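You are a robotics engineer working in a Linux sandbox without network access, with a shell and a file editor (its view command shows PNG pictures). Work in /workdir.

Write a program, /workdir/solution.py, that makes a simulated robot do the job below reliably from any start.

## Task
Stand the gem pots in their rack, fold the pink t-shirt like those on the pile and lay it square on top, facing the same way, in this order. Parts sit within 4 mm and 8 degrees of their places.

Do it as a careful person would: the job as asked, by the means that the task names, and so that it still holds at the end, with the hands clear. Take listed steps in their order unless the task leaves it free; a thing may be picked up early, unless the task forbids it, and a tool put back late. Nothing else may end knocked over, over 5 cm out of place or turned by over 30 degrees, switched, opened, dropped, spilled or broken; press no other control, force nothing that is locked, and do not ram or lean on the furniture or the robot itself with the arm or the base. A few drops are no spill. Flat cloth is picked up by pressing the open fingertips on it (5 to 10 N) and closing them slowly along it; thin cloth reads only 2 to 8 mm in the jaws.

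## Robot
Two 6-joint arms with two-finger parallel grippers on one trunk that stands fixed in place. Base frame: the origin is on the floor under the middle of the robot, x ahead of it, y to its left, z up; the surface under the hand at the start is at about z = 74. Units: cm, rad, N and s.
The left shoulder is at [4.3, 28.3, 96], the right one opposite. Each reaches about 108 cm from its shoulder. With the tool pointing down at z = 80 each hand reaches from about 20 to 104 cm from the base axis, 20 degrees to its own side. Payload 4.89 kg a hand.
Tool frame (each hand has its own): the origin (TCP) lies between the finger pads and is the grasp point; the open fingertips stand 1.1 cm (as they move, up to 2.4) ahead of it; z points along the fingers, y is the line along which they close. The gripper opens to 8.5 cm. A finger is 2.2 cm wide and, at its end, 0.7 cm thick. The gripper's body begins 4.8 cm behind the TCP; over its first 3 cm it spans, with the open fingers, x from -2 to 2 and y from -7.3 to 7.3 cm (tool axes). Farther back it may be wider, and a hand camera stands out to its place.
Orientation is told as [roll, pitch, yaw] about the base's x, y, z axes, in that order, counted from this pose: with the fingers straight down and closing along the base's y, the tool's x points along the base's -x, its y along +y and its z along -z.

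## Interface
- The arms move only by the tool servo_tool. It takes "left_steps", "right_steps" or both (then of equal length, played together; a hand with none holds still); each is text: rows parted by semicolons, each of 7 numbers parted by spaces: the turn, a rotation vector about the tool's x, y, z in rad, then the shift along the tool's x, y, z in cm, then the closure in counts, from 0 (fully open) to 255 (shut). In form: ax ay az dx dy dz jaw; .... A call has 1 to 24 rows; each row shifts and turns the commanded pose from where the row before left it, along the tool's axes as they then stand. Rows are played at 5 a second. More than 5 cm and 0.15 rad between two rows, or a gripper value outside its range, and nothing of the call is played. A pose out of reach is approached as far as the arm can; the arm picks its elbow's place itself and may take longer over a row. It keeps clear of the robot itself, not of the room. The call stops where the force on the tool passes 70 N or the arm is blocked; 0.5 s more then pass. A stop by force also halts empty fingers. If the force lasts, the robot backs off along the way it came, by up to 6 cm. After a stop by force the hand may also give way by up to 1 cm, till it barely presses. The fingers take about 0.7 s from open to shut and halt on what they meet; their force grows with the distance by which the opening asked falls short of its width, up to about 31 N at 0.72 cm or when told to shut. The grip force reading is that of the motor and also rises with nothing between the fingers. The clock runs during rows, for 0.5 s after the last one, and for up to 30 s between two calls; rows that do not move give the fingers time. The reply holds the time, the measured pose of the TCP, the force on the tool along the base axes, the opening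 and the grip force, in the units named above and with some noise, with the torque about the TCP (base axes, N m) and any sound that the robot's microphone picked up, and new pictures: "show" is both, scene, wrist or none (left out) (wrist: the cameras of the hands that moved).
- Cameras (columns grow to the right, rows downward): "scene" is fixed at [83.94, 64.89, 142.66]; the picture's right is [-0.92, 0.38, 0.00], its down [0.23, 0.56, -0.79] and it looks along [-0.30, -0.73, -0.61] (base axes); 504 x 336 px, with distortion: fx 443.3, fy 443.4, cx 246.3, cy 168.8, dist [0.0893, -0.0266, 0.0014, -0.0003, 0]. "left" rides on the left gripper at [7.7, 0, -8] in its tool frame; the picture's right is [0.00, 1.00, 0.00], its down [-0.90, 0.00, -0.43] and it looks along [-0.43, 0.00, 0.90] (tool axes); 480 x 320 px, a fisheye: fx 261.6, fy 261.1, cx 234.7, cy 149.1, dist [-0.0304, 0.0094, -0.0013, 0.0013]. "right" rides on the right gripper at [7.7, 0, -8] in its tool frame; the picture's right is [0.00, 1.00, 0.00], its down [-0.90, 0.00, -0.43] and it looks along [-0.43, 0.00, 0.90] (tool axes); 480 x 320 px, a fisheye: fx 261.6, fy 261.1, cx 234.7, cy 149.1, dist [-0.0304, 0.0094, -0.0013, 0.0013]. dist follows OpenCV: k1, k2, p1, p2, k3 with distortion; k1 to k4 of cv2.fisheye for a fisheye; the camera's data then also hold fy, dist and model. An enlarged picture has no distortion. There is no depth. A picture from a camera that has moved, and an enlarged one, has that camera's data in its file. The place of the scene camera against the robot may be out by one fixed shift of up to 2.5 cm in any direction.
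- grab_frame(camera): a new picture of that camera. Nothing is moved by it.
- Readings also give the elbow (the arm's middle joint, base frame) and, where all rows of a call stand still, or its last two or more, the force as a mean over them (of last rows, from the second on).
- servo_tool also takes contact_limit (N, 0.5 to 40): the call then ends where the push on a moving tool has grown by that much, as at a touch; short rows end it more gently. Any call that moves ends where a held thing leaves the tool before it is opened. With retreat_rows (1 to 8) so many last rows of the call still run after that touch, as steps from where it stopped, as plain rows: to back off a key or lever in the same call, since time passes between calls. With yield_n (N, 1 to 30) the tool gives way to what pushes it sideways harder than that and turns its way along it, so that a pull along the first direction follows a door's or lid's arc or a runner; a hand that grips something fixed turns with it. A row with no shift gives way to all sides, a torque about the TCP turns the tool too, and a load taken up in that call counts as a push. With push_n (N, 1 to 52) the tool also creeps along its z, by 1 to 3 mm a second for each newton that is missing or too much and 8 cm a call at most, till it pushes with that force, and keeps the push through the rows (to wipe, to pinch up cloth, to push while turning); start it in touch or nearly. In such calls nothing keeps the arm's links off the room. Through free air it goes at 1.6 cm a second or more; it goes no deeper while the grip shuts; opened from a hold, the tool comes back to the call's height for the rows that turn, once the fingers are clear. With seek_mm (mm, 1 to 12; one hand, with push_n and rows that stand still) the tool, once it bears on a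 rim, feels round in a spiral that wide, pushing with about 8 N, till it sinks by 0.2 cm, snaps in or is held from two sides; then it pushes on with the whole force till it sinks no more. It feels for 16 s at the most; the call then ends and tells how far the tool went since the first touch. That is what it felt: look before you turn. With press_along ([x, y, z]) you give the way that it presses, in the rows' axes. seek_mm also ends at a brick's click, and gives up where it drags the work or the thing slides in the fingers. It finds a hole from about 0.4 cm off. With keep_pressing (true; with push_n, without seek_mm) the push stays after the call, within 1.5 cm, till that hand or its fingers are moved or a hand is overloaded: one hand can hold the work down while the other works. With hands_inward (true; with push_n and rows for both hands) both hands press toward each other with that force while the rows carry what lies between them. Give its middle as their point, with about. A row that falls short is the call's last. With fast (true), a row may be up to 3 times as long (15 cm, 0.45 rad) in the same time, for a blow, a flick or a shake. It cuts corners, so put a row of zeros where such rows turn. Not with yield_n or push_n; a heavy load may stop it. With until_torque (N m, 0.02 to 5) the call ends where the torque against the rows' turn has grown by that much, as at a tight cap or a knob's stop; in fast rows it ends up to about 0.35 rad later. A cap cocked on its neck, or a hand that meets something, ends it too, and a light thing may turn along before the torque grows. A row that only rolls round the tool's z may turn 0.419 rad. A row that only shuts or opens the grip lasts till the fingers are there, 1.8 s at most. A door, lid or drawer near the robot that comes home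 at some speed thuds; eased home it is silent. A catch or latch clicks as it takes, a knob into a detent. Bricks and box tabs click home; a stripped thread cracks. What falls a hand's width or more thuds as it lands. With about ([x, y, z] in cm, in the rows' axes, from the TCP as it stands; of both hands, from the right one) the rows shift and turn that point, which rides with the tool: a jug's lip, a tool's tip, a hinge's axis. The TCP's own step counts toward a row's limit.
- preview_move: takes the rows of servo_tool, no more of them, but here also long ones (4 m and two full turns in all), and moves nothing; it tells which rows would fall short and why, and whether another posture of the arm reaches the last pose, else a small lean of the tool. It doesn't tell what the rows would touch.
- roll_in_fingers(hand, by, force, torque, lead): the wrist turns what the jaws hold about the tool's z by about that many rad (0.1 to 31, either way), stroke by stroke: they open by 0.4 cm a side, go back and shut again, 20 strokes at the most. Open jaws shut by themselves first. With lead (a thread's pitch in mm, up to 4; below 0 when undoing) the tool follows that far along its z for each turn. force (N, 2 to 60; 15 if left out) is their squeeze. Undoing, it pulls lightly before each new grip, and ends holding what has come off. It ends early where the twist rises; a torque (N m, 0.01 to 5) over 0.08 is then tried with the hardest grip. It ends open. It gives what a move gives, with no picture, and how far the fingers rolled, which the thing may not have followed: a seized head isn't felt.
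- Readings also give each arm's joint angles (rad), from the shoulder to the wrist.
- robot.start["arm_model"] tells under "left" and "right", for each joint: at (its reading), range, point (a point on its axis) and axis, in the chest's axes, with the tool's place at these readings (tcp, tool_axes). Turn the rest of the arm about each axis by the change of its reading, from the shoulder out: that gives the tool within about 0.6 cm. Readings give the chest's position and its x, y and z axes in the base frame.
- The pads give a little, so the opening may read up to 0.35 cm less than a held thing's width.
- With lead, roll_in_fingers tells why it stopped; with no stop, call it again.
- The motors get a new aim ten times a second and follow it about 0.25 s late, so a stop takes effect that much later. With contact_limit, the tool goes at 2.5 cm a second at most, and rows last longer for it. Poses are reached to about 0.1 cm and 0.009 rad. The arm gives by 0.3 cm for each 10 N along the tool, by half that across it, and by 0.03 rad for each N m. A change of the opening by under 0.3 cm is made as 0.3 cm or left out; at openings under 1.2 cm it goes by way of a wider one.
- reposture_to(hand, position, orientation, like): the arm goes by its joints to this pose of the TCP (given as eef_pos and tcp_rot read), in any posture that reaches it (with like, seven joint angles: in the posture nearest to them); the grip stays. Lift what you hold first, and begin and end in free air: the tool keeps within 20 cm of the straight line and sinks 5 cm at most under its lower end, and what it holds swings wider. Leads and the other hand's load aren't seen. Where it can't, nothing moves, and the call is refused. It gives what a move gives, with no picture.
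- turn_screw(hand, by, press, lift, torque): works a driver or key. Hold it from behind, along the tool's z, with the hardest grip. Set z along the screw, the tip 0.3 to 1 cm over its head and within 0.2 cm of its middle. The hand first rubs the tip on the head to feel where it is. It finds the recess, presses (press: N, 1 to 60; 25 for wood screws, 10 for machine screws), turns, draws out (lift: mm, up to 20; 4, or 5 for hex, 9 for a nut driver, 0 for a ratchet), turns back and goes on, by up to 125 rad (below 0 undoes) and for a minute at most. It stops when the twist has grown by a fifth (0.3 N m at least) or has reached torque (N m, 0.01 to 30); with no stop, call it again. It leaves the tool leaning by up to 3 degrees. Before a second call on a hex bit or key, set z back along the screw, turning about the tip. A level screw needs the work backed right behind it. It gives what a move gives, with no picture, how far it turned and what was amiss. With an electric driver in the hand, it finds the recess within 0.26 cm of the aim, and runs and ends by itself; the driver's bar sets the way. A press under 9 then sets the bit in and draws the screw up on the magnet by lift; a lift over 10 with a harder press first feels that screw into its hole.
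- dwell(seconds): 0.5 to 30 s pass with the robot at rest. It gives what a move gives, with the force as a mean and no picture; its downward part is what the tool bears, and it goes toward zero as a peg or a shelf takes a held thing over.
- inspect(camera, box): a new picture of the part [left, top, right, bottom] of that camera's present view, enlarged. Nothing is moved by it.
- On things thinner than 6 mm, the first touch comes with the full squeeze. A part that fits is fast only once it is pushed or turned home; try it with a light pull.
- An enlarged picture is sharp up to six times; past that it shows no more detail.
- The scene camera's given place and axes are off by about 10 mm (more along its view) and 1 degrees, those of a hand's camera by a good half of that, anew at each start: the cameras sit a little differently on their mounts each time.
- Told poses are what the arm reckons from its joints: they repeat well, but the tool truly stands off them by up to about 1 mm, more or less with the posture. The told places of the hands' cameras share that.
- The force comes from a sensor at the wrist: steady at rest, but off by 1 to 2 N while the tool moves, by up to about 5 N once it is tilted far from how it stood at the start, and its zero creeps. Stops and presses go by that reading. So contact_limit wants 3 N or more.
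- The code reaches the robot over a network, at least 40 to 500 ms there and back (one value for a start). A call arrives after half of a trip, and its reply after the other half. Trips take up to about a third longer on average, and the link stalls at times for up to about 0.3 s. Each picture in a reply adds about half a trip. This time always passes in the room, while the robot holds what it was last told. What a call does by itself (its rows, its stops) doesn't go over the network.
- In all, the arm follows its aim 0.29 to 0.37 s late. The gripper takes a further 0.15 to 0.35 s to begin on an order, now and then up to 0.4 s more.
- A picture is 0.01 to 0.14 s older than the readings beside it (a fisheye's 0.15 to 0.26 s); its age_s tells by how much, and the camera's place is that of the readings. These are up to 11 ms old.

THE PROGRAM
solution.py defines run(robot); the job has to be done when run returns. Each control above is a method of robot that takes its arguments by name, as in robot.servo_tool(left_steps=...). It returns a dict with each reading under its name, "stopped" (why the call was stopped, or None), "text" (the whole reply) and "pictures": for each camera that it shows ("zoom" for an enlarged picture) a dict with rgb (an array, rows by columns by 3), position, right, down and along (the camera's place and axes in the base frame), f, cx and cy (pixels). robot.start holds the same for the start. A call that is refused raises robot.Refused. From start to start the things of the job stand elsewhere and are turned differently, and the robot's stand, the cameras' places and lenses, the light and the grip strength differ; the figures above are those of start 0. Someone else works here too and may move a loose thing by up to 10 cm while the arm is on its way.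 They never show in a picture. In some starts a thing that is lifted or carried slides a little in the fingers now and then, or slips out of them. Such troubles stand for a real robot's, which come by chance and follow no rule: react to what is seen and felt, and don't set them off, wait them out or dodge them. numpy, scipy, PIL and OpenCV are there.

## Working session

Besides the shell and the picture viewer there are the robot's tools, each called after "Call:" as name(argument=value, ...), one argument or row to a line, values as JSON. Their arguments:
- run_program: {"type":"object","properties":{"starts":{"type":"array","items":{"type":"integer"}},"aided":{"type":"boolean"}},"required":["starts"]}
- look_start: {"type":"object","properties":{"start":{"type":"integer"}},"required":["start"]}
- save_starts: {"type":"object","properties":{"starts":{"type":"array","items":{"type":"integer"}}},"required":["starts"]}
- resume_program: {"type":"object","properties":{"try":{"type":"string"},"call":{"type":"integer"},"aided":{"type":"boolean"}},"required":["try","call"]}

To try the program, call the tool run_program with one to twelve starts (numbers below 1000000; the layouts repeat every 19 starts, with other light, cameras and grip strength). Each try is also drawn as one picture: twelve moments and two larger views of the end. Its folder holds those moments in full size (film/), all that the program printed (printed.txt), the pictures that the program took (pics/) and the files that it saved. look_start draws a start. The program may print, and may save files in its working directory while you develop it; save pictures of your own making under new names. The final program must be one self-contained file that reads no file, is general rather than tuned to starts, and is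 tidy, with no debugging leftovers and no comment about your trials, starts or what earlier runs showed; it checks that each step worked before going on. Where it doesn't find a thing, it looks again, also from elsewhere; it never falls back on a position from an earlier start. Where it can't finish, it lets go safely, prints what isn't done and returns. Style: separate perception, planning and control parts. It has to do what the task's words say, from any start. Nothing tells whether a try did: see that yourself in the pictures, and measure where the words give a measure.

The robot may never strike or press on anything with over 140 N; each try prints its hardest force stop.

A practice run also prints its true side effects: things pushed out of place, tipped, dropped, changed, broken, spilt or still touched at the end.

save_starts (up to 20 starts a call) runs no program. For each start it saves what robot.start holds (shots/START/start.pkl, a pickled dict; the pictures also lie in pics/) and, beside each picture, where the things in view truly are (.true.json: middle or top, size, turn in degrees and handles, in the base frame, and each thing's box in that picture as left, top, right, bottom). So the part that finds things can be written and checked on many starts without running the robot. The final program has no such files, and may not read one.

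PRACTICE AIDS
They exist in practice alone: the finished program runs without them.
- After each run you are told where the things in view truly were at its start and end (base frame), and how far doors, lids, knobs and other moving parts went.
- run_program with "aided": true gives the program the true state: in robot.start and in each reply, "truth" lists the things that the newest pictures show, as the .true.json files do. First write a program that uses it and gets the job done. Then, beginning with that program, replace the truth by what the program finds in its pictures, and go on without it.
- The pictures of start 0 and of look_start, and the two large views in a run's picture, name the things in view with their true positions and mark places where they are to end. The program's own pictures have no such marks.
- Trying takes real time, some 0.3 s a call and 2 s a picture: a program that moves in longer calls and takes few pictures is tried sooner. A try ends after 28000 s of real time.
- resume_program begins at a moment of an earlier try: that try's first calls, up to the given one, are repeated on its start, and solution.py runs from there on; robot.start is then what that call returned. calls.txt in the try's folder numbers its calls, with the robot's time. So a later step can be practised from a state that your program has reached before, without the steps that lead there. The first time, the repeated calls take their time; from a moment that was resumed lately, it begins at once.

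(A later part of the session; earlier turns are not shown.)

```bash
cd /workdir; cat src/e_control.py src/f_pots.py
```

```text
# ---------------------------------------------------------------------------- control

class Arms:
    """Both arms: turns poses into rows and keeps the newest readings."""

    def __init__(self, robot):
        self.robot, self.readings = robot, dict(robot.start)
        self.aims = {hand: self.pose(hand) for hand in HANDS}

    def pose(self, hand):
        axes = Rotation.from_euler("xyz", self.readings[hand + "_tcp_rot"]).as_matrix() @ FINGERS_DOWN
        return Pose(np.array(self.readings[hand + "_eef_pos"], float), axes, self.opening(hand))

    def tip(self, hand):
        return self.aims[hand].position + TIP * self.aims[hand].axes[:, 2]

    def force(self, hand):
        return np.array(self.readings[hand + "_force"], float)

    def opening(self, hand):
        return min(float(self.readings[hand + "_opening"]), FULL_OPENING)

    def offset(self, hands, shift=(0.0, 0.0, 0.0), opening=None):
        """The present aims, shifted or with another opening."""
        return {hand: Pose(self.aims[hand].position + shift, self.aims[hand].axes,
                           self.aims[hand].opening if opening is None else opening) for hand in hands}

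    def play(self, steps, pace=4.5, rest=0, **options):
        """Move through steps ({hand: pose}) in straight lines; gives why it stopped, or None."""
        hands = [hand for hand in HANDS if any(hand in step for step in steps)]
        poses = [{hand: self.aims[hand] for hand in hands}]
        for step in steps:
            poses += between(poses[-1], {**poses[-1], **step}, pace)
        poses += poses[-1:] * rest
        for first in range(0, len(poses) - 1, 24):
            part = poses[first:first + 25]
            reply = self.robot.servo_tool(**rows(part), **options)
            self.readings.update(reply)
            self.aims.update(part[-1])
            for hand in hands:
                if reply["stopped"] or hand + " hand out of reach" in reply["text"]:
                    self.aims[hand] = self.pose(hand)._replace(opening=self.aims[hand].opening)
            if reply["stopped"]:
                return reply["stopped"]
        return None

    def can(self, steps):
        """Whether the arms could go through the steps, as far as the robot foresees."""
        hands = [hand for hand in HANDS if any(hand in step for step in steps)]
        poses = [{hand: self.aims[hand] for hand in hands}]
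        for step in steps:
            poses.append({**poses[-1], **step})
        chosen = {0, 1, 2, *np.linspace(3, len(steps), 21).round().astype(int)}
        try:
            reply = self.robot.preview_move(**rows([pose for k, pose in enumerate(poses) if k in chosen]))
        except self.robot.Refused:
            return False
        return "fall short" not in reply["text"]

    def move(self, steps, **options):
        """Like play, but nothing is expected to stop the move."""
        stopped = self.play(steps, **options)
        if stopped:
            raise Trouble("a move was stopped: " + stopped)

    def arrive(self, steps, tolerance=0.6, **options):
        """Move, come to rest in free air, and make up for what the last step missed."""
        goal = steps[-1]
        for _ in range(3):
            self.move(steps, rest=2, **options)
            miss = 0.0
            for hand, pose in goal.items():
                reached = self.pose(hand)
                askew = length(Rotation.from_matrix(reached.axes.T @ pose.axes).as_rotvec())
                self.aims[hand] = Pose(reached.position, reached.axes if askew > 0.02 else pose.axes, pose.opening)
                miss = max(miss, length(reached.position - pose.position), 10.0 * (askew - 0.02))
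            if miss < tolerance:
                return
            steps = [goal]
        if miss > tolerance + 1.0:
            raise Trouble("a hand could not get to its place")

    def make_way(self, hand):
        """The steps that take the other hand out of this one's way."""
        other = OTHER[hand]
        parked = length(self.aims[other].position - PARKED[other].position) < 3.0
        return [] if parked else [{other: PARKED[other]}]

    def rise(self, z):
        """Lift any fingertips that are below z."""
        low = {hand: z - self.tip(hand)[2] for hand in HANDS if self.tip(hand)[2] < z - 0.5}
        if low:
            self.play([{hand: reaching(hand, self.tip(hand) + UP * lift, *self.aims[hand][1:])
                        for hand, lift in low.items()}])

    def press(self, goal, force):
        """Go down to just over the goal, then on till each hand pushes with the force."""
        def above(height):
            return {hand: pose._replace(position=pose.position + UP * height) for hand, pose in goal.items()}

        self.arrive([above(2.5)])
        unloaded = {hand: self.force(hand)[2] for hand in goal}
        heights = dict.fromkeys(goal, 2.5)
        for attempt in range(14):
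            missing = {hand: force - (self.force(hand)[2] - unloaded[hand]) for hand in goal}
            if max(map(abs, missing.values())) < 2.0:
                return
            for hand, lack in missing.items():
                free = lack > force - 1.0
                heights[hand] -= np.clip(heights[hand] - 0.2, 0.3, 1.2) if free else lack / 25.0
            if min(heights.values()) < -2.0:
                break
            self.move([{hand: above(heights[hand])[hand] for hand in goal}], rest=2)
        raise Trouble("the fingertips found nothing to press on")

    def shut(self, hands):
        """Close the jaws slowly, giving way to the fingertips as they reach forward."""
        start = self.offset(hands)
        self.move([{hand: Pose(pose.position + UP * 0.1 * share, pose.axes, pose.opening * (1.0 - share))
                    for hand, pose in start.items()} for share in (0.25, 0.5, 0.75, 1.0)], rest=1)


def between(first, last, pace):
    """Evenly spaced steps from one set of poses to another, short enough for rows."""
    turns = {hand: Rotation.from_matrix(first[hand].axes.T @ last[hand].axes).as_rotvec() for hand in first}
    count = max(max(length(last[hand].position - first[hand].position) / pace, length(turns[hand]) / 0.14)
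                for hand in first)
    return [{hand: Pose((1 - share) * first[hand].position + share * last[hand].position,
                        first[hand].axes @ turn(turns[hand] * share),
                        (1 - share) * first[hand].opening + share * last[hand].opening) for hand in first}
            for share in np.linspace(0.0, 1.0, max(int(np.ceil(count)), 1) + 1)[1:]]


def rows(poses):
    """The robot's rows that lead through a list of {hand: pose}."""
    return {hand + "_steps": ";".join(row(first[hand], last[hand]) for first, last in zip(poses, poses[1:]))
            for hand in poses[0]}


def row(first, last):
    numbers = (*Rotation.from_matrix(first.axes.T @ last.axes).as_rotvec(),
               *(first.axes.T @ (last.position - first.position)))
    closure = int(np.clip(round(255 * (1.0 - last.opening / FULL_OPENING)), 0, 255))
    return " ".join("%.5f" % number for number in numbers) + " %d" % closure


class Eyes:
    """The hands' cameras, with what has been learnt about their mounts and colours."""

    def __init__(self, arms):
        self.arms = arms
        self.mounts = {hand: np.zeros(6) for hand in HANDS}
        self.woods = {hand: np.zeros(3) for hand in HANDS}

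    def develop(self, hand, picture):
        return View(picture, self.mounts[hand], self.woods[hand])

    def view(self, hand, point, radius):
        """An enlarged view of a disc round a point, from where the hand is."""
        lens, pose = self.arms.robot.start["pictures"][hand], self.arms.pose(hand)
        ring = point + at_height(radius * heading(np.linspace(0.0, 2 * np.pi, 24)).T, 0.0)
        in_tool = (ring - pose.position) @ pose.axes - CAMERA_AT
        down, right, along = (in_tool @ turn([0.0, -CAMERA_TILT, 0.0])).T * [[-1], [1], [1]]
        aside = np.hypot(right, down) + 1e-9
        pixels = np.array([right, down]) * lens["f"] * np.arctan2(aside, along) / aside
        size = np.array(np.shape(lens["rgb"])[1::-1])
        low = np.clip(pixels.min(axis=1) + (lens["cx"], lens["cy"]), 0, size - 60)
        high = np.clip(pixels.max(axis=1) + (lens["cx"], lens["cy"]), low + 60, size)
        reply = self.arms.robot.inspect(camera=hand, box=[int(v) for v in (*low, *high)])
        return self.develop(hand, reply["pictures"]["zoom"])

    def look(self, hand, point, radius, height, alone=True, **attitude):
        """Bring a camera over a point and view the disc round it."""
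        opening = self.arms.aims[hand].opening and FULL_OPENING
        pose = looking(hand, point, height, opening, **attitude)
        self.arms.arrive((self.arms.make_way(hand) if alone else []) + [{hand: pose}], tolerance=5.0)
        return self.view(hand, point, radius)


# -------------------------------------------------------------------------------- job

SAFE_HEIGHT = 11.0              # of the fingertips over the table, between actions
LID_GRIP = 0.7                  # of the TCP over the middle of a lid


class Workplace:
    """The robot and what it knows of the table."""

    def __init__(self, robot):
        self.arms = Arms(robot)
        self.eyes = Eyes(self.arms)
        self.room = Room(NOMINAL_TABLE, None, None, None, None, None)

    def on_table(self, xy, height=0.0):
        return at_height(xy, self.room.z + height)

    def nearer_hand(self, xy):
        return min(HANDS, key=lambda hand: distance_from_base(hand, xy))

    def overviews(self):
        """Wide views of the table, as (hand, middle, view); later ones look from elsewhere."""
        for ahead, aside in ((0.0, 0.0), (16.0, -10.0), (-12.0, 12.0)):
            middles = {hand: np.array([62.0 + ahead, 3.0 + SIDE[hand] * (25.0 + aside)]) for hand in HANDS}
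            self.arms.arrive([{hand: looking(hand, self.on_table(middles[hand] - (4.0, 0.0)), 56.0, FULL_OPENING)
                               for hand in HANDS}], tolerance=5.0)
            yield [(hand, middles[hand], self.eyes.view(hand, self.on_table(middles[hand]), 45.0))
                   for hand in HANDS]

    def lids_in(self, views):
        """The places of the lids in several views, each once."""
        places = []
        for _, middle, view in views:
            for lid in find_lids(view, middle, 48.0, self.room.z + LID_MIDDLE):
                if all(length(lid.xy - place) > 3.5 for place in places):
                    places.append(lid.xy)
        return places

    def survey(self):
        """Find the table's edges, the rack and the pile; gives the pots' places."""
        pots, found = [], dict(near=None, far=None, left=None, rack=None, pile=None)
        for number, views in enumerate(self.overviews()):
            if number == 0:
                for hand, middle, view in views:
                    self.eyes.woods[hand] = wood_tone(view.plan(middle * (1.0, 0.6), 22.0, self.room.z, 2))
                views = [(hand, middle, self.eyes.develop(hand, view.picture)) for hand, middle, view in views]
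            pots = max(pots, self.lids_in(views), key=len)
            for hand, middle, view in views:
                seen = dict(zip(found, find_table(view.plan(middle, 55.0, self.room.z, 2)))) if hand == "left" else {}
                seen["rack"] = find_rack(view, middle, 40.0, self.room.z + RACK_HEIGHT)
                seen["pile"] = find_pile(view, middle, 45.0, self.room.z + PILE_HEIGHT)
                found.update({name: thing for name, thing in seen.items() if thing is not None})
            if len(pots) >= len(WELLS) and all(thing is not None for thing in found.values()):
                break
        missing = [name for name, thing in found.items() if thing is None] + ([] if pots else ["pots"])
        if missing:
            raise Trouble("could not find: " + ", ".join(missing))
        self.room = self.room._replace(**found)
        return pots

    def calibrate(self, pots):
        """Learn the cameras' mounting errors by viewing the lids from several sides."""
        middle, sightings = self.on_table(np.median(pots, axis=0), LID_MIDDLE), []
        lids = np.array([self.on_table(pot, LID_MIDDLE + WELL_FLOOR * (
            box_distance(self.room.rack, RACK_HALF, pot) < 0.0)) for pot in pots])
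        for hand in HANDS:
            for yaw, height, lean in ((0.0, 44.0, -0.25), (1.3, 26.0, -0.1), (-1.3, 26.0, -0.4)):
                view = self.eyes.look(hand, middle, 16.0, height, yaw=yaw, lean=lean)
                for lid in find_lids(view, middle[:2], 25.0, middle[2], free=True):
                    gaps = length(lids[:, :2] - lid.xy)
                    if lid.round and gaps.min() < 3.0:
                        sightings.append((hand, view, gaps.argmin(), view.local(at_height(lid.xy, lid.z))))
        self.eyes.mounts, lids = calibrate(sightings, lids)
        return list(lids[:, :2])

    def let_go(self):
        """Put down whatever the hands hold where they are, and lift them clear."""
        arms = self.arms
        for hand in HANDS:
            if arms.aims[hand].opening == 0.0 and arms.opening(hand) > 2.0:
                drop = arms.tip(hand)[2] - self.room.z - 1.0
                arms.play([arms.offset([hand], -UP * drop)], pace=1.0, contact_limit=5.0)
        arms.play([arms.offset(HANDS, opening=5.5)], rest=2)
        arms.rise(self.room.z + SAFE_HEIGHT)

    def withdraw(self):
        self.let_go()
        self.arms.play([PARKED], rest=2)


class PotJob:
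    """Stands the pots in the rack."""

    def __init__(self, place, pots):
        self.place, self.arms, self.eyes = place, place.arms, place.eyes
        self.loose = pots

    def run(self):
        for _ in range(10):
            try:
                empty = self.inspect_rack()
                if not empty:
                    return
                self.move_pot(empty)
            except Trouble as trouble:
                print("Pots:", trouble)
                self.place.let_go()
                self.loose = []
        if self.inspect_rack():
            raise Trouble("not all pots stand in the rack")

    def locate_rack(self, hand):
        """Look at the rack, from higher up if it has gone; gives the view."""
        place, top = self.place, self.place.room.z + RACK_HEIGHT
        for radius, height, yaw in ((12.0, 23.0, 0.0), (24.0, 36.0, 0.0), (12.0, 23.0, 0.6),
                                    (32.0, 46.0, -0.6), (12.0, 23.0, 0.0)):
            origin = place.room.rack.origin
            view = self.eyes.look(hand, at_height(origin, top), radius, height, yaw=yaw)
            if self.update_rack(find_rack(view, origin, radius, top)) and radius < 20.0:
                return view
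        raise Trouble("the rack is not to be seen")

    def update_rack(self, rack):
        """Take in a new sighting of the rack, keeping the order of its wells."""
        if rack is not None:
            before = self.place.room.rack.angle
            rack = rack._replace(angle=before + wrap(2 * (rack.angle - before)) / 2)
            self.place.room = self.place.room._replace(rack=rack)
        return rack is not None

    def inspect_rack(self):
        """The numbers of the wells with no pot standing in them."""
        view = self.locate_rack(self.place.nearer_hand(self.place.room.rack.origin))
        room = self.place.room
        wells, z = wells_of(room.rack), room.z + WELL_FLOOR + LID_MIDDLE
        lids = find_lids(view, room.rack.origin, 15.0, z, free=True)
        self.seated = [lid.xy for lid in lids
                       if lid.round and length(wells - lid.xy).min() < 0.45 and lid.z < z + 0.4]
        astray = [lid.xy for lid in lids if box_distance(room.rack, RACK_HALF, lid.xy) < 1.0]
        self.loose = self.unseated(astray) + self.unseated(self.loose, astray)
        return [number for number, well in enumerate(wells)
                if all(length(well - pot) > 1.0 for pot in self.seated)]

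    def unseated(self, pots, known=()):
        return [pot for pot in pots if all(length(pot - other) > 2.5 for other in [*self.seated, *known])]

    def move_pot(self, empty):
        if not self.loose:
            for views in self.place.overviews():
                self.loose = self.unseated(self.place.lids_in(views))
                if self.loose:
                    break
            else:
                raise Trouble("no loose pot is to be seen")
        pot = self.loose.pop(0)
        wells = wells_of(self.place.room.rack)
        free = [number for number in empty if all(length(wells[number] - other) > 4.2 for other in self.loose)]
        number = min(free or empty, key=lambda number: length(wells[number] - pot))
        self.insert(number, *self.pick(pot, wells[number]))

    def sight_pot(self, view, pot, radius):
        """The lid of the loose pot nearest to where one was, or None."""
        lids = find_lids(view, pot, radius, self.place.room.z + LID_MIDDLE, free=True)
        lids = [lid for lid in lids if lid.round and self.unseated([lid.xy], self.loose)]
        return min(lids, key=lambda lid: length(lid.xy - pot), default=None)

    def pick(self, pot, well):
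        """Take a pot by its lid, following it if it has been moved."""
        arms, place = self.arms, self.place
        for _ in range(5):
            hand, lean, yaw, well_yaw = plan_pot(place.room, pot, well, self.loose + self.seated)
            axes = fingers_down(yaw, lean)
            arms.arrive(arms.make_way(hand) + [{hand: Pose(place.on_table(pot, 12.0), axes, 7.0)}])
            lid = self.sight_pot(self.eyes.view(hand, place.on_table(pot, LID_MIDDLE), 5.0), pot, 7.0)
            if lid is not None and length(lid.xy - pot) < 1.5:
                grip = at_height(lid.xy, max(lid.z, place.room.z + LID_MIDDLE) + LID_GRIP)
                arms.arrive([{hand: Pose(grip + UP * 3.0, axes, 7.0)}], tolerance=0.2)
                arms.move([{hand: Pose(grip, axes, 7.0)}], pace=1.0, contact_limit=6.0)
                arms.move([arms.offset([hand], opening=0.0)], rest=1)
                self.check_grip(hand)
                arms.move([arms.offset([hand], UP * 6.0)], pace=2.5)
                self.check_grip(hand)
                return hand, well_yaw, lean
            lid = lid or self.sight_pot(self.eyes.look(hand, place.on_table(pot), 18.0, 36.0), pot, 20.0)
            if lid is None:
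                break
            pot = lid.xy
        raise Trouble("a pot is no longer where it was")

    def check_grip(self, hand):
        if abs(self.arms.opening(hand) - 2 * LID_RADIUS) > 0.8:
            raise Trouble("no pot is between the fingers")

    def aim_at_well(self, number, hand, yaw, lean):
        """Where the TCP is once the held pot stands in a well; one camera pose shows both."""
        arms, z = self.arms, self.place.room.z
        for _ in range(3):
            before = self.place.room.rack
            well = wells_of(before)[number]
            over = at_height(well + peering(lean) * heading(yaw), z + 12.0)
            arms.arrive([{hand: Pose(over, fingers_down(yaw, lean), 0.0)}], pace=3.5)
            self.check_grip(hand)
            view = self.eyes.view(hand, at_height((well + before.origin) / 2, z + RACK_HEIGHT), 12.0)
            rack = fit_rack(view, before, z + RACK_HEIGHT)
            if rack is not None and length(rack.origin - before.origin) < 1.0:
                self.update_rack(rack)
                break
            self.locate_rack(hand)
        tcp = arms.pose(hand).position
        held = tcp - UP * LID_GRIP
        lid = fit_lid(self.eyes.view(hand, held, 3.0), held[:2], held[2], free=True)
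        if lid is not None and lid.round and length(at_height(lid.xy, lid.z) - held) < 2.0:
            held = at_height(lid.xy, lid.z)
        return at_height(wells_of(self.place.room.rack)[number], z + WELL_FLOOR + LID_MIDDLE) + tcp - held

    def insert(self, number, hand, yaw, lean):
        """Lower the held pot into a well, trying round about if it meets the rim."""
        arms, axes = self.arms, fingers_down(yaw, lean)
        home = self.aim_at_well(number, hand, yaw, lean)
        depth = RACK_HEIGHT - WELL_FLOOR
        arms.arrive([{hand: Pose(home + UP * 5.5, axes, 0.0)}])
        ring = [radius * heading(angle) for radius in (0.25, 0.5) for angle in np.arange(6) * 2.1 + np.arange(6) // 3]
        for aside in [np.zeros(2)] + ring:
            aim = home + at_height(aside, 0.0)
            arms.arrive([{hand: Pose(aim + UP * (depth + 0.6), axes, 0.0)}], tolerance=0.07, pace=2.0)
            self.check_grip(hand)
            arms.play([{hand: Pose(aim - UP * 0.6, axes, 0.0)}], pace=0.25, contact_limit=3.5)
            if arms.pose(hand).position[2] < home[2] + depth / 2:
                break
            arms.move([arms.offset([hand], UP * 0.6)])
        arms.move([arms.offset([hand], opening=5.2)], rest=1)
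        arms.move([arms.offset([hand], UP * 8.0)], pace=2.5)
```

```bash
cd /workdir; cat src/g_shirt.py src/z_dev.py
```

```text
HEM_MISFIT = 0.65
GRIP_AT, GRIP_OPENING = 3.8, 5.5


class ShirtJob:
    """Spreads the shirt face down, folds its sides in and lays it, halved, on the pile."""

    def __init__(self, place):
        self.place, self.arms, self.eyes = place, place.arms, place.eyes
        self.middle = np.array([place.room.near + 24.0, place.room.left - 32.0])
        self.tried, self.released = [], []

    @property
    def room(self):
        return self.place.room

    def run(self):
        self.measure_pile()
        for _ in range(3):
            try:
                self.stack(self.halve(*self.fold_sides(*self.spread())))
                return
            except Trouble as trouble:
                print("Shirt:", trouble)
                self.place.let_go()
        raise Trouble("the shirt does not lie folded on the pile")

    # Looking.

    def measure_pile(self):
        pile, top = self.room.pile, self.room.z + PILE_HEIGHT
        for radius, height in ((17.0, 38.0), (28.0, 50.0)):
            view = self.eyes.look("right", at_height(pile.frame.origin, top), radius, height, lean=-0.25)
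            seen = find_pile(view, pile.frame.origin, radius + 4.0, top)
            if seen is not None:
                self.place.room = self.room._replace(pile=seen)
                return

    def see(self, thickness=0.6):
        """The whole shirt from above; follows it, and searches the table if it is gone."""
        z, cloth = self.room.z + thickness, None
        for radius, height in ((33.0, 50.0), (40.0, 56.0), (40.0, 56.0)):
            view = self.eyes.look("left", at_height(self.middle - (3.0, 0.0), z), radius, height)
            cloth = find_cloth(view, self.middle, radius + 12.0, z) or self.search()
            self.middle = (cloth.outline.min(axis=0) + cloth.outline.max(axis=0)) / 2
            if cloth.whole:
                break
        return cloth

    def search(self):
        for views in self.place.overviews():
            seen = [find_cloth(view, middle, 55.0, self.room.z) for _, middle, view in views]
            if any(seen):
                return max(filter(None, seen), key=lambda cloth: cloth.area)._replace(whole=False)
        raise Trouble("the shirt is not to be seen")

    # Handling cloth.

    def choose(self, sharings, sequel):
        """The best way to pinch from which the arms can also make the moves that follow, or None."""
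        z = self.room.z
        for pinches in ways_to_pinch(sharings, z):
            if self.arms.can([pinch_poses(pinches, z + height, 4.0) for height in (SAFE_HEIGHT, 0.0)]
                             + sequel(pinches)):
                return pinches
        return None

    def pinch(self, pinches, opening=4.0):
        """Press the open fingertips on the cloth and close them along it."""
        if pinches is None:
            raise Trouble("a part of the shirt is out of reach")
        self.arms.move([pinch_poses(pinches, self.room.z + SAFE_HEIGHT, opening)])
        self.arms.press(pinch_poses(pinches, self.room.z, opening), 6.5)
        self.arms.shut(pinches)
        self.check_hold(pinches)

    def carry(self, hold, stations, rest=1):
        self.arms.move(carrying(hold, stations), rest=rest)
        self.check_hold(hold.offsets)

    def check_hold(self, hands):
        if any(self.arms.opening(hand) < 0.12 for hand in hands):
            raise Trouble("there is no cloth between the fingers")

    def release(self, hands, direction, wipe=3.0):
        """Open the jaws, brush the pinched edge flat, and lift the hands."""
        arms = self.arms
        arms.move([arms.offset(hands, opening=2.5)], rest=1)
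        arms.move([arms.offset(hands, at_height(direction * wipe, 0.4))], pace=1.5)
        arms.rise(arms.tip(next(iter(hands)))[2] + SAFE_HEIGHT)

    def tauten(self, hold, frame, widest):
        """Move the hands apart till the cloth between them pulls."""
        def pull():
            return (self.arms.force("right") - self.arms.force("left"))[:2] @ frame.axes[1] / 2

        top = self.room.z + CARRY_HEIGHT
        self.arms.move([hold.poses(frame, top)], rest=3)
        slack = pull()
        while pull() - slack < 1.8 and hold.width < widest:
            hold = hold.widened(1.5)
            self.arms.move([hold.poses(frame, top)], rest=2)
        return hold.widened(-0.5)

    # Spreading.

    def spread(self):
        """Lay the shirt out again and again till it lies flat and face down."""
        lays = []
        for _ in range(14):
            cloth = self.see()
            guess, misfit = find_hem(cloth)
            flat = lies_flat(cloth, guess) if misfit < 2 * HEM_MISFIT else None
            face_up = print_area(cloth) > 2.0
            if flat and not face_up and self.handy(flat):
                return cloth, flat
            released, self.released = self.released, []
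            try:
                if ((flat or misfit < HEM_MISFIT) and lays[-3:] != ["hem"] * 3
                        and self.lay_by_hem(cloth, flat or guess, face_up)):
                    lays.append("hem")
                elif released and lays[-2:] != ["corners"] * 2 and self.lay_by_corners(cloth, released):
                    lays.append("corners")
                else:
                    lays.append("ends")
                    self.lay_by_ends(cloth)
            except Trouble as trouble:
                print("Shirt:", trouble)
                self.place.let_go()
        raise Trouble("the shirt would not lie flat")

    def handy(self, frame):
        """Whether a flat shirt can be folded where it lies."""
        body = frame.out(along_outline(rectangle(0.0, SHIRT_LENGTH, HALF_BODY), 2.0))
        return (abs(wrap(frame.angle)) < 0.7 and free_space(self.room, body).min() > 0.5
                and distance_from_base("left", body).max() < EASY_REACH + 5.0
                and distance_from_base("right", frame.out((4.0, -7.0))) < EASY_REACH)

    def lay_by_ends(self, cloth):
        """Draw the shirt out by one tip, take its far end too, and lay it down between them."""
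        z, run = self.room.z, place_for_dragging(self.room)
        hold = Hold({"left": 0.0}, {"left": -np.pi / 2}, {"left": 0.0})

        def dragging(pinches):
            start = Frame(*pinches["left"].xy, pinches["left"].yaw + np.pi / 2)
            return lifting(start, run, z), laying(run, 44.0, z, 3.0)

        tip = first_tip(find_tips(cloth), cloth.middle, self.tried, run.origin)
        self.tried = [tip.xy]
        self.arms.move(self.arms.make_way("left"))
        pinches = self.choose([{"left": bite(tip, 2.2)}], lambda way: carrying(hold, sum(dragging(way), [])))
        self.pinch(pinches)
        for stations in dragging(pinches):
            self.carry(hold, stations, rest=5)
        first = {"left": Pinch(run.out((44.0, 0.0)), run.angle - np.pi / 2, 0.0)}
        self.middle = run.out((22.0, 0.0))

        view = self.eyes.look("right", at_height(run.out((6.0, 0.0)), z + 0.6), 22.0, 38.0, alone=False)
        trail = find_cloth(view, run.out((10.0, 0.0)), 30.0, z + 0.6)
        if trail is None:
            raise Trouble("the shirt did not follow the hand")
        tip = tip_at(trail, trail.outline[length(trail.outline - first["left"].xy).argmax()])
        goal = place_for_opening(self.room)
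        second = self.choose([{"right": bite(tip, 1.3)}], lambda way: self.spreading({**first, **way}, goal, 36.0))
        self.pinch(second, opening=3.4)
        self.lay({**first, **second}, goal, 36.0, 3.0, 50.0)

    def lay_by_corners(self, cloth, released):
        """Lay the shirt down by two neighbouring corners, if the last lay has shown such."""
        tips, goal = neighbouring_tips(find_tips(cloth), released), place_for_opening(self.room)
        pinches = tips and self.choose(either_way([bite(tip, 1.6) for tip in tips]),
                                       lambda way: self.spreading(way, goal, 36.0))
        if pinches:
            self.pinch(pinches)
            self.lay(pinches, goal, 36.0, 3.0, 50.0)
        return bool(pinches)

    def lay_by_hem(self, cloth, frame, face_up):
        """Lift the shirt by the corners of its hem, if the hands can, and lay it down again."""
        spots = []
        # It lands face down if the left hand has the side that is on the left when it lies so.
        for side in (-1.0, 1.0) if face_up else (1.0, -1.0):
            aim = frame.out((SHIRT_LENGTH + 2.0, side * (HALF_BODY + 2.0)))
            corner = cloth.outline[length(cloth.outline - aim).argmin()]
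            spots.append((corner - frame.axes.T @ (1.2, side * 1.8), frame.axes[0]))
        for sharing, place in zip(either_way(spots), (place_for_folding, place_for_turning)):
            goal = shifted(place(self.room), -2.0)
            pinches = self.choose([sharing], lambda way: self.spreading(way, goal, SHIRT_LENGTH))
            if pinches:
                self.pinch(pinches)
                self.lay(pinches, goal, SHIRT_LENGTH, 1.0, 2 * HALF_BODY)
                return True
        return False

    def spreading(self, pinches, goal, run):
        """The poses of a lay, to try it out beforehand."""
        hold, start = hold_of(pinches)
        return carrying(hold, lifting(start, shifted(goal, 10.0), self.room.z) + laying(goal, run, self.room.z, 1.0))

    def lay(self, pinches, goal, run, end_height, widest):
        """Lift the shirt, stretch it between the hands and lay it down along a frame."""
        hold, start = hold_of(pinches)
        z, above, hold = self.room.z, shifted(goal, 10.0), hold.widened(-2.0)
        self.carry(hold, lifting(start, above, z))
        hold = self.tauten(hold, above, widest)
        stations = laying(goal, run, z, end_height)
        self.carry(hold, [(above, z + CARRY_HEIGHT, 0.0), stations[0]], rest=5)
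        self.middle = goal.out((run / 2, 0.0))
        self.carry(hold, stations)
        self.tried = self.released = [self.arms.tip(hand)[:2] for hand in HANDS]
        self.release(HANDS, goal.axes[0])

    # Folding.

    def fold_sides(self, cloth, frame):
        """Fold both sides in over the back, till nothing stands out past the creases."""
        width = 2 * self.room.pile.half[1] + 0.4
        crease = width / 2
        for side in (-1.0, 1.0):
            for attempt in range(5):
                spots = self.standing_out(cloth, frame, side, crease)
                if not spots:
                    break
                if attempt == 4:
                    raise Trouble("a side of the shirt will not stay folded")
                self.fold_over(Frame(*frame.out((0.0, side * crease)), frame.angle - side * np.pi / 2),
                               [frame.out(spot * (1.0, side)) for spot in spots], 3.6)
                cloth = self.see()
            made = np.median(flank(cloth, frame, side, 6.0, 38.0)[:, 1])
            crease = np.clip(width - made, crease - 0.7, crease + 0.7)
        return cloth, frame

    @staticmethod
    def standing_out(cloth, frame, side, crease):
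        """Where to take the sleeve and the hem of a side, as far as they are not folded in."""
        edge = flank(cloth, frame, side, 3.0, SHIRT_LENGTH + 2.0)
        out = edge[edge[:, 1] > crease + 1.8]
        stations = []
        if np.any(out[:, 0] < 21.0):
            sleeve = out[out[:, 0] < 21.0]
            stations.append(min(sleeve[sleeve[:, 1].argmax(), 0] + 0.3, sleeve[-1, 0]))
        if np.any(out[:, 0] > 27.0):
            stations.append(out[-1, 0] - 1.8)
        if len(out) and not stations:
            stations.append(out[:, 0].mean())
        return [np.array([u, np.interp(u, *edge.T) - FOLD_BITE]) for u in stations]

    def fold_over(self, crease, points, rise):
        """Carry points over a crease: together if both hands reach, else the first of them."""
        def arc(way):
            return folding_arc(way, crease, self.room.z, rise)

        spots = [(point, crease.axes[0]) for point in points]
        pinches = self.choose(either_way(spots), arc) if len(spots) == 2 else None
        if pinches is None:
            hand = self.place.nearer_hand(points[0])
            self.arms.move(self.arms.make_way(hand))
            pinches = self.choose([{hand: spots[0]}], arc)
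        self.pinch(pinches, opening=FOLD_OPENING)
        self.arms.move(arc(pinches))
        self.release(pinches, crease.axes[0])

    def halve(self, cloth, frame):
        """Fold the strip's hem up to its shoulders; gives the packet, its first axis off the collar."""
        strip = fit_packet(cloth.outline, frame.angle)
        end, half = strip.half
        crease = shifted(strip.frame, 2 * self.room.pile.half[0] - end)
        self.fold_over(crease._replace(angle=crease.angle + np.pi),
                       strip.frame.out([(end - FOLD_BITE - 0.4, side * (half - 2.4)) for side in (1.0, -1.0)]), 3.0)
        return fit_packet(self.see(1.5).outline, strip.frame.angle)

    # Stacking.

    def stack(self, packet):
        """Lift the packet by its collar end and lay it, face up, on the pile."""
        def stacking(way):
            hold, start = hold_of(way)
            return hold, onto_pile(start, 2 * packet.half[0] - GRIP_AT, self.room.pile, self.room.z)

        sharing = {hand: (packet.frame.out((GRIP_AT - packet.half[0], SIDE[hand] * (packet.half[1] - 2.2))),
                          packet.frame.axes[0]) for hand in HANDS}
        pinches = self.choose([sharing], lambda way: carrying(stacking(way)[0], sum(stacking(way)[1], [])))
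        self.pinch(pinches, opening=GRIP_OPENING)
        hold, (lift, lay) = stacking(pinches)
        self.carry(hold, lift, rest=6)
        self.middle = self.room.pile.frame.origin
        self.carry(hold, lay)
        self.release(HANDS, self.room.pile.frame.axes[0])
        self.check_stack()

    def check_stack(self):
        pile, z = self.room.pile, self.room.z + PILE_HEIGHT + 1.5
        view = self.eyes.look("right", at_height(pile.frame.origin, z), 19.0, 42.0, lean=-0.25)
        cloth = find_cloth(view, pile.frame.origin, 24.0, z)
        return cloth


def run(robot):
    place = Workplace(robot)
    undone = ["standing the pots in the rack", "folding the shirt onto the pile"]
    try:
        PotJob(place, place.calibrate(place.survey())).run()
        undone.pop(0)
        ShirtJob(place).run()
        undone.pop(0)
    except (Trouble, robot.Refused) as trouble:
        print("Not done: %s (%s)." % (" and ".join(undone), trouble))
    place.withdraw()


# ---- dev harness
import builtins, pickle, time, traceback, os
np.set_printoptions(precision=2, suppress=True, linewidth=220)
_S = dict(n=0, arms=None, t0=time.time(), depth=0)
def print(*a):
    with open('log.txt', 'a') as f:
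        builtins.print('%5.0f %5.0f' % (_S['arms'].readings['time_s'] if _S['arms'] else 0, time.time() - _S['t0']) + ' ' * _S['depth'], *a, file=f)
def _f(v):
    if isinstance(v, (Cloth,)): return 'Cloth(a=%.0f whole=%s)' % (v.area, v.whole)
    if isinstance(v, (View, Plan, Workplace, Arms, Eyes, ShirtJob, PotJob, Room)): return ''
    if isinstance(v, Pose): return 'P%s' % v.position
    if isinstance(v, dict): return '{' + ' '.join('%s:%s' % (str(k)[0], _f(x)) for k, x in v.items()) + '}'
    if isinstance(v, (tuple, list)): return '(' + ' '.join(_f(x) for x in v[:6]) + ')'
    if isinstance(v, (float, np.floating)): return '%.2f' % v
    return str(v).replace('\n', '')[:90]
def _st():
    r = _S['arms'].readings
    return ' | '.join('%s F%s o%.2f' % (np.round(r[h + '_eef_pos'], 2).tolist(), r[h + '_force'], r[h + '_opening']) for h in HANDS)
def _trace(owner, name, state=False, enter=False):
    old = owner[name] if isinstance(owner, dict) else getattr(owner, name)
    def new(*a, **k):
        if enter: print('>', name, _f(a))
        _S['depth'] += 1
        try: out = old(*a, **k)
        finally: _S['depth'] -= 1
        if not enter or out is not None or state: print('<', name, '' if enter else _f(a) if not state and name != 'choose' else '', '=', _f(out), _st() if state else '')
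        return out
    if isinstance(owner, dict): owner[name] = new
    else: setattr(owner, name, new)
def _image(plan, wood):
    t = plan.tone + wood
    im = np.exp(np.dstack([t[..., 1] + t[..., 2], t[..., 2], t[..., 0] + t[..., 2]]))
    return np.ascontiguousarray(np.clip(im * 105 / np.exp(wood[2]) * 0.8, 0, 255).astype(np.uint8))
_find_cloth = find_cloth
def find_cloth(view, centre, half, z):
    c = _find_cloth(view, centre, half, z); _S['n'] += 1
    plan = view.plan(centre, 32 if half > 25 else 20, z, 7 if half > 25 else 11.2); im = _image(plan, view.wood)
    pickle.dump((view.picture, view.position, view.axes, view.wood, centre, half, z), open('c%02d.pkl' % _S['n'], 'wb'))
    _S['im'] = (plan, im); _save()
    return c
def _save():
    im = _S['im'][1].copy(); cv2.putText(im, '%s c%d' % (os.path.basename(os.getcwd()), _S['n']), (3, 14), 0, 0.5, (0, 255, 255), 1, cv2.LINE_AA)
    cv2.imwrite('c%02d.png' % _S['n'], im)
def _mark(points, colour, r=3):
    plan, im = _S['im']
    for p in points: cv2.circle(im, tuple(int(round(v)) for v in plan.to_pixels(p)), r, colour, -1)
    _save()
_pinch = ShirtJob.pinch
def _p(self, pinches, *a, **k):
    for h, p in pinches.items():
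        d = heading(p.yaw + np.pi / 2) * 2
        if 'im' in _S: _mark([p.xy + d, p.xy - d], (255, 255, 0) if h == 'left' else (0, 255, 0), 2)
    return _pinch(self, pinches, *a, **k)
ShirtJob.pinch = _p
_play = Arms.play
def _pl(self, *a, **k):
    if time.time() - _S['t0'] > LIMIT: raise TimeoutError('dev limit')
    self.readings['text'] = ''
    out = _play(self, *a, **k)
    if out: print('STOP', out[:40] if 'contact_limit' in k else out, _st())
    t = self.readings['text']
    for w in ('thud', 'short', 'click', 'seek', 'felt', 'slid', 'sank'):
        if w in t: print('TEXT', [l[:200] for l in t.split('\n') if w in l]); break
    return out
Arms.play = _pl
_init = Arms.__init__
def _i(self, robot): _init(self, robot); _S['arms'] = self
Arms.__init__ = _i
G = globals()
_fl = fit_lid
def fit_lid(view, xy, z, free):
    out = _fl(view, xy, z, free)
    if free and out and (z > 77.5): print('lid', _f(out), 'dz %.2f' % (out.z - z), 'dxy', out.xy - xy if z > 80 else '')
    return out
for n in ('find_hem', 'lies_flat', 'print_area', 'plan_pot', 'place_for_folding', 'place_for_opening', 'place_for_dragging'): _trace(G, n)
for n in ('survey', 'calibrate'): _trace(Workplace, n)
for n in ('inspect_rack', 'sight_pot', 'aim_at_well'): _trace(PotJob, n)
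for n in ('pick', 'insert'): _trace(PotJob, n, state=True)
for n in ('lay_by_ends', 'lay_by_corners', 'lay_by_hem', 'fold_over', 'stack'): _trace(ShirtJob, n, enter=True)
for n in ('tauten',): _trace(ShirtJob, n, state=True)
for n in ('shut', 'press'): _trace(Arms, n, state=True)
_inspect_rack = PotJob.inspect_rack
def _ir(self):
    out = _inspect_rack(self); w = wells_of(self.place.room.rack)
    print('rack', _f(self.place.room.rack), 'seated err', [np.round(p - w[length(w - p).argmin()], 2).tolist() for p in self.seated]); return out
PotJob.inspect_rack = _ir
LIMIT = 2000
_can = Arms.can
def _c(self, steps):
    out = _can(self, steps)
    if not out: print('cannot', _f(steps[1]))
    return out
Arms.can = _c
_trace(ShirtJob, 'choose')
_mp = ShirtJob.measure_pile
def _m(self):
    _mp(self); r = self.room
    print('STATE', repr(dict(room=[r.z, r.near, r.far, r.left, list(r.rack), list(r.pile.frame), list(r.pile.half)], mounts={h: list(self.eyes.mounts[h].round(4)) for h in HANDS}, woods={h: list(self.eyes.woods[h].round(3)) for h in HANDS})).replace('np.float64', '').replace('np.float32', ''))
ShirtJob.measure_pile = _m
def restore(robot, st):
    robot.start['pictures'] = {h: robot.grab_frame(camera=h)['pictures'][h] for h in HANDS}
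    place = Workplace(robot); z, near, far, left, rack, pile, half = st['room']
    place.room = Room(z, near, far, left, Frame(*rack), Packet(Frame(*pile), np.array(half)))
    place.eyes.mounts = {h: np.array(v) for h, v in st['mounts'].items()}; place.eyes.woods = {h: np.array(v) for h, v in st['woods'].items()}
    return ShirtJob(place)
_run = run
def run(robot):
    try: DEV(robot) if 'DEV' in G else _run(robot)
    except Exception: print(traceback.format_exc())
    print('END')
```

```bash
cd /workdir; cat /tmp/st2.py /tmp/stack.py /tmp/fold.py; cat dev/show.sh dev/lg.sh dev/mont.py dev/cl.py; ls runs | tail -30; ls runs/022*; nproc; diff /tmp/src_slay/g_shirt.py src/g_shirt.py; diff /tmp/src_slay/d_plan.py src/d_plan.py
```

```text
ST = {'room': [74.0, 34.3, 104.2, 63.7, [84.9, -14.4, 1.134], [51.54, -20.28, 0.14], [10.7, 8.85]], 'mounts': {'left': [0.2538, -0.0546, 0.3073, 0.0086, -0.0024, 0.0017], 'right': [-0.3293, -0.4441, 0.8785, 0.0037, 0.0017, -0.0039]}, 'woods': {'left': [0.328000009059906, -0.39899998903274536, 4.453999996185303], 'right': [0.34200000762939453, -0.4129999876022339, 4.27400016784668]}}
def scene(job):
    v = job.arms.robot.inspect(camera='scene', box=SCENE)['pictures']['zoom']; _S['n'] += 1
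    cv2.imwrite('c%02d.png' % _S['n'], np.asarray(v['rgb'])[:, :, ::-1])
def peek(job):
    pile = job.room.pile.frame
    for h in HANDS:
        v = job.eyes.view(h, at_height(pile.origin, 78.6), 16.0); find_cloth(v, pile.origin, 24., 78.6)
        _mark(pile.out(along_outline(box_corners(job.room.pile.half), 1.0)), (0, 255, 255), 1)
    v = job.arms.robot.inspect(camera='scene', box=SCENE)['pictures']['zoom']; _S['n'] += 1
    cv2.imwrite('c%02d.png' % _S['n'], np.asarray(v['rgb'])[:, :, ::-1])
_carry = ShirtJob.carry
def _cy(self, hold, stations, rest=1):
    _carry(self, hold, stations, rest); print(_st()); scene(self)
ShirtJob.carry = _cy
def DEV(robot):
    global SCENE
    c = robot.grab_frame(camera='scene')['pictures']['scene']
    job = restore(robot, ST); job.middle = np.array([67., 19.]); pile = job.room.pile.frame
    d = at_height(pile.origin, 84.) - c['position']; u, v = [c[k] + c['f'] * (d @ c[a]) / (d @ c['along']) for k, a in (('cx', 'right'), ('cy', 'down'))]
    SCENE = [int(max(u - 75, 0)), int(max(v - 75, 0)), int(min(u + 75, 504)), int(min(v + 75, 336))]
    cloth = job.see()
    job.stack(job.halve(cloth, Frame(45.45, 19.17, 0.03)))
    _mark(pile.out(along_outline(box_corners(job.room.pile.half), 1.0)), (0, 255, 255), 1)
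    v = job.arms.robot.inspect(camera='scene', box=SCENE)['pictures']['zoom']; _S['n'] += 1
    cv2.imwrite('c%02d.png' % _S['n'], np.asarray(v['rgb'])[:, :, ::-1])
def closeup(job, xy):
    z = job.room.z + 1.0
    v = job.eyes.look('left', at_height(xy, z), 24.0, 34.0); find_cloth(v, xy, 24.0, z)
def DEV(robot):
    job = restore(robot, ST); job.middle = np.array([67., 19.])
    cloth = job.see(); frame = lies_flat(cloth, find_hem(cloth)[0])
    cloth, frame = job.fold_sides(cloth, frame)
    print('flanks', [flank(cloth, frame, s, 4., 42.)[::6, 1] for s in (-1., 1.)])
    closeup(job, frame.out((20, 0)))
#!/bin/bash
cd /workdir; date; d=$(ls -d runs/*/ | tail -1); grep -vE "< (press|find_hem|lies_flat|print_area)|cannot" $d/log.txt | sed -E 's/ +/ /g' | cut -c1-200; python3 dev/mont.py ${1:-4} ${2:-400} $(ls $d/c*.png | tail -${3:-4})
#!/bin/bash
# usage: lg.sh run_dir  -> short log of the shirt part
sed -n '/> lay_by/,$p' runs/$1/log.txt | grep -vE "< (press|shut|hoist|place_for)" | sed -E 's/Cloth\(a=([0-9]+) whole=(\w)\w+\)/A\1\2/g; s/ +/ /g' | cut -c1-${2:-170}
import sys, cv2, numpy as np, glob, os
def mont(files, out, cols=3, h=480):
    ims=[]
    for f in files:
        im=cv2.imread(f) if isinstance(f,str) else f
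        im=cv2.resize(im,(int(im.shape[1]*h/im.shape[0]),h),interpolation=cv2.INTER_AREA if im.shape[0]>h else cv2.INTER_CUBIC)
        if isinstance(f,str): cv2.putText(im,os.path.basename(f)[:-4],(4,16),0,0.5,(0,255,255),1,cv2.LINE_AA)
        ims.append(im)
    rows=[np.hstack(ims[i:i+cols]) for i in range(0,len(ims),cols)]
    W=max(r.shape[1] for r in rows)
    cv2.imwrite(out,np.vstack([np.pad(r,((0,0),(0,W-r.shape[1]),(0,0))) for r in rows]))
if __name__=='__main__':
    mont(sys.argv[3:], '/workdir/view/m.png', int(sys.argv[1]), int(sys.argv[2]))
import pickle, glob, sys, numpy as np, cv2
sys.path.insert(0,'/workdir/dev')
from mont import mont
exec(''.join(open(f).read() for f in sorted(glob.glob('/workdir/src/[a-y]_*.py'))))
np.set_printoptions(precision=2,suppress=True,linewidth=200)
def getview(f):
    pic,pos,axes,wood,centre,half,z=pickle.load(open(f,'rb'))
    v=View(pic,np.zeros(6),wood); v.position,v.axes=pos,axes
    return v,centre,half,z
def getcloth(f):
    v,centre,half,z=getview(f); return find_cloth(v,centre,half,z)
def image(plan,wood,gain=1.0):
    t=plan.tone+wood
    im=np.exp(np.dstack([t[...,1]+t[...,2],t[...,2],t[...,0]+t[...,2]]))
    return np.ascontiguousarray(np.clip(im*105/np.exp(wood[2])*0.8*gain,0,255).astype(np.uint8))
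def ortho(f,half=30,scale=8,centre=None,z=None):
    v,c,h,z0=getview(f)
    if centre is None:
        cl=find_cloth(v,c,h,z0); centre=(cl.outline.min(0)+cl.outline.max(0))/2
    p=v.plan(centre,half,z or z0,scale); return p,image(p,v.wood)
def draw(p,im,pts,col=(0,255,255),closed=True):
    cv2.polylines(im,[np.round(p.to_pixels(pts)*8).astype(np.int32)],closed,col,1,cv2.LINE_AA,3)
def label(im,t): cv2.putText(im,t,(3,14),0,0.5,(0,255,255),1,cv2.LINE_AA); return im
013_start6
013_start8
014_start14
014_start16
014_start3
014_start6
015_start0
015_start11
015_start12
016_start1
016_start11
016_start12
016_start14
016_start2
016_start3
016_start4
016_start5
016_start6
016_start7
016_start8
016_start9
017_start1
017_start11
017_start2
017_start5
018_start1
019_start2
020_start2
021_start2
022_start2
c01.pkl
c01.png
c02.pkl
c02.png
c03.png
c04.png
c05.pkl
c05.png
c06.png
calls.txt
film
film.png
log.txt
pics
printed.txt
solution.py
2
3a4
> GRIP_AT, GRIP_OPENING = 3.8, 5.5
22c23
<                 self.stack(*self.fold_sides(*self.spread()))
---
>                 self.stack(self.halve(*self.fold_sides(*self.spread())))
40c41
<     def see(self):
---
>     def see(self, thickness=0.6):
42c43
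<         z, cloth = self.room.z + 0.6, None
---
>         z, cloth = self.room.z + thickness, None
227c228,229
<                 self.fold_over(frame, side, crease, spots)
---
>                 self.fold_over(Frame(*frame.out((0.0, side * crease)), frame.angle - side * np.pi / 2),
>                                [frame.out(spot * (1.0, side)) for spot in spots], 3.6)
248,249c250,251
<     def fold_over(self, frame, side, crease, spots):
<         """Carry spots of one side to their mirror images: together if both hands reach."""
---
>     def fold_over(self, crease, points, rise):
>         """Carry points over a crease: together if both hands reach, else the first of them."""
251c253
<             return folding_arc(way, frame, side, crease, self.room.z)
---
>             return folding_arc(way, crease, self.room.z, rise)
253,254c255
<         inward = -side * frame.axes[1]
<         spots = [(frame.out(spot * (1.0, side)), inward) for spot in spots]
---
>         spots = [(point, crease.axes[0]) for point in points]
257c258
<             hand = self.place.nearer_hand(spots[0][0])
---
>             hand = self.place.nearer_hand(points[0])
262c263,272
<         self.release(pinches, inward, FOLD_WIPE)
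---
>         self.release(pinches, crease.axes[0])
> 
>     def halve(self, cloth, frame):
>         """Fold the strip's hem up to its shoulders; gives the packet, its first axis off the collar."""
>         strip = fit_packet(cloth.outline, frame.angle)
>         end, half = strip.half
>         crease = shifted(strip.frame, 2 * self.room.pile.half[0] - end)
>         self.fold_over(crease._replace(angle=crease.angle + np.pi),
>                        strip.frame.out([(end - FOLD_BITE - 0.4, side * (half - 2.4)) for side in (1.0, -1.0)]), 3.0)
>         return fit_packet(self.see(1.5).outline, strip.frame.angle)
266,267c276,277
<     def stack(self, cloth, frame):
<         """Lift the strip by its shoulders, lay its lower half on the pile and the upper on that."""
---
>     def stack(self, packet):
>         """Lift the packet by its collar end and lay it, face up, on the pile."""
270c280
<             return hold, onto_pile(start, self.room.pile, self.room.z)
---
>             return hold, onto_pile(start, 2 * packet.half[0] - GRIP_AT, self.room.pile, self.room.z)
272,276c282,283
<         left, right = (np.median(flank(cloth, frame, side, 4.0, 12.0)[:, 1]) for side in (1.0, -1.0))
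<         collar = np.percentile(frame.into(cloth.outline)[:, 0], 1.0)
<         frame = shifted(frame, collar, (left - right) / 2)
<         half = (left + right) / 2 - 2.0
<         sharing = {hand: (frame.out((4.0, SIDE[hand] * half)), frame.axes[0]) for hand in HANDS}
---
>         sharing = {hand: (packet.frame.out((GRIP_AT - packet.half[0], SIDE[hand] * (packet.half[1] - 2.2))),
>                           packet.frame.axes[0]) for hand in HANDS}
278c285
<         self.pinch(pinches, opening=4.5)
---
>         self.pinch(pinches, opening=GRIP_OPENING)
280c287
<         self.carry(hold, lift, rest=10)
---
>         self.carry(hold, lift, rest=6)
15c15
< FOLD_END, FOLD_LEAN, FOLD_BITE, FOLD_OPENING, FOLD_WIPE = 0.15, 0.0, 1.25, 3.0, 3.0
---
> FOLD_BITE, FOLD_OPENING, PILE_FOOT, PILE_END, PILE_LEAN = 1.25, 3.0, 0.5, 2.2, 0.7
271,273c271,273
< def folding_arc(pinches, frame, side, crease, z):
<     """Poses that carry pinched cloth in an arc over a crease that runs along a frame."""
<     steps, inward = [], -side * frame.axes[1]
---
> def folding_arc(pinches, crease, z, rise):
>     """Poses that carry pinched cloth in an arc over a crease, along that frame's first axis."""
>     steps = []
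277,281c277,280
<             way = max(2 * (side * frame.into(pinch.xy)[1] - crease) - FOLD_ALLOWANCE, 2.0)
<             height = z + 0.2 + FOLD_END * way * share + 0.4 * way * np.sin(np.pi * share)
<             tip = at_height(pinch.xy + inward * way * (1.0 - np.cos(np.pi * share)) / 2, height)
<             axes = leaned(fingers_down(pinch.yaw, pinch.lean), -inward, FOLD_LEAN * share)
<             step[hand] = reaching(hand, tip, axes, 0.0)
---
>             way = max(-2 * crease.into(pinch.xy)[0] - FOLD_ALLOWANCE, 2.0)
>             height = z + 0.2 + min(0.15 * way, rise) * share + 0.4 * way * np.sin(np.pi * share)
>             tip = at_height(pinch.xy + crease.axes[0] * way * (1.0 - np.cos(np.pi * share)) / 2, height)
>             step[hand] = reaching(hand, tip, fingers_down(pinch.yaw, pinch.lean), 0.0)
286,295c285,295
< def onto_pile(start, pile, z):
<     """The stations that lift a strip by its shoulders and lay it, halved, on the pile."""
<     top, end = z + PILE_HEIGHT + 0.4, pile.half[0]
<     over = shifted(pile.frame, end - 7.4)
<     lift = [(start, z, 0.0), (shifted(start, 2.0), z + 6.0, 0.0), (shifted(start, 18.0), z + 34.0, 0.0),
<             (shifted(start, 22.0), top + 44.0, 0.0), (over, top + 44.0, 0.0)]
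<     lay = [lift[-1], (over, top + 37.0, 0.0), (shifted(pile.frame, -end - 4.0), top + 17.5, 0.0),
<            (shifted(pile.frame, -end + 4.0), top + 13.5, -0.3), (shifted(pile.frame, end - 8.5), top + 7.5, -0.6),
<            (shifted(pile.frame, end - 5.3), top + 2.5, -0.7)]
<     return lift, lay
---
> def onto_pile(start, hanging, pile, z):
>     """The stations that lift a packet by its collar end and tip it over onto the pile."""
>     top, foot = z + PILE_HEIGHT + 0.4, -pile.half[0] + PILE_FOOT
>     high = top + hanging + 6.0
>     lift = [(shifted(start, hanging * (1.0 - np.cos(angle))), z + hanging * np.sin(angle), 0.0)
>             for angle in np.linspace(0.0, np.pi / 2, 4)]
>     lift += [(lift[-1][0], high, 0.0), (shifted(pile.frame, foot), high, 0.0)]
>     lay = [(shifted(pile.frame, foot + (hanging - 1.0) * np.sin(angle)),
>             top + PILE_END * np.sin(angle) + (hanging - 1.0) * np.cos(angle), -PILE_LEAN * np.sin(angle))
>            for angle in np.linspace(0.0, np.pi / 2, 6)]
>     return lift, lift[-1:] + lay
```

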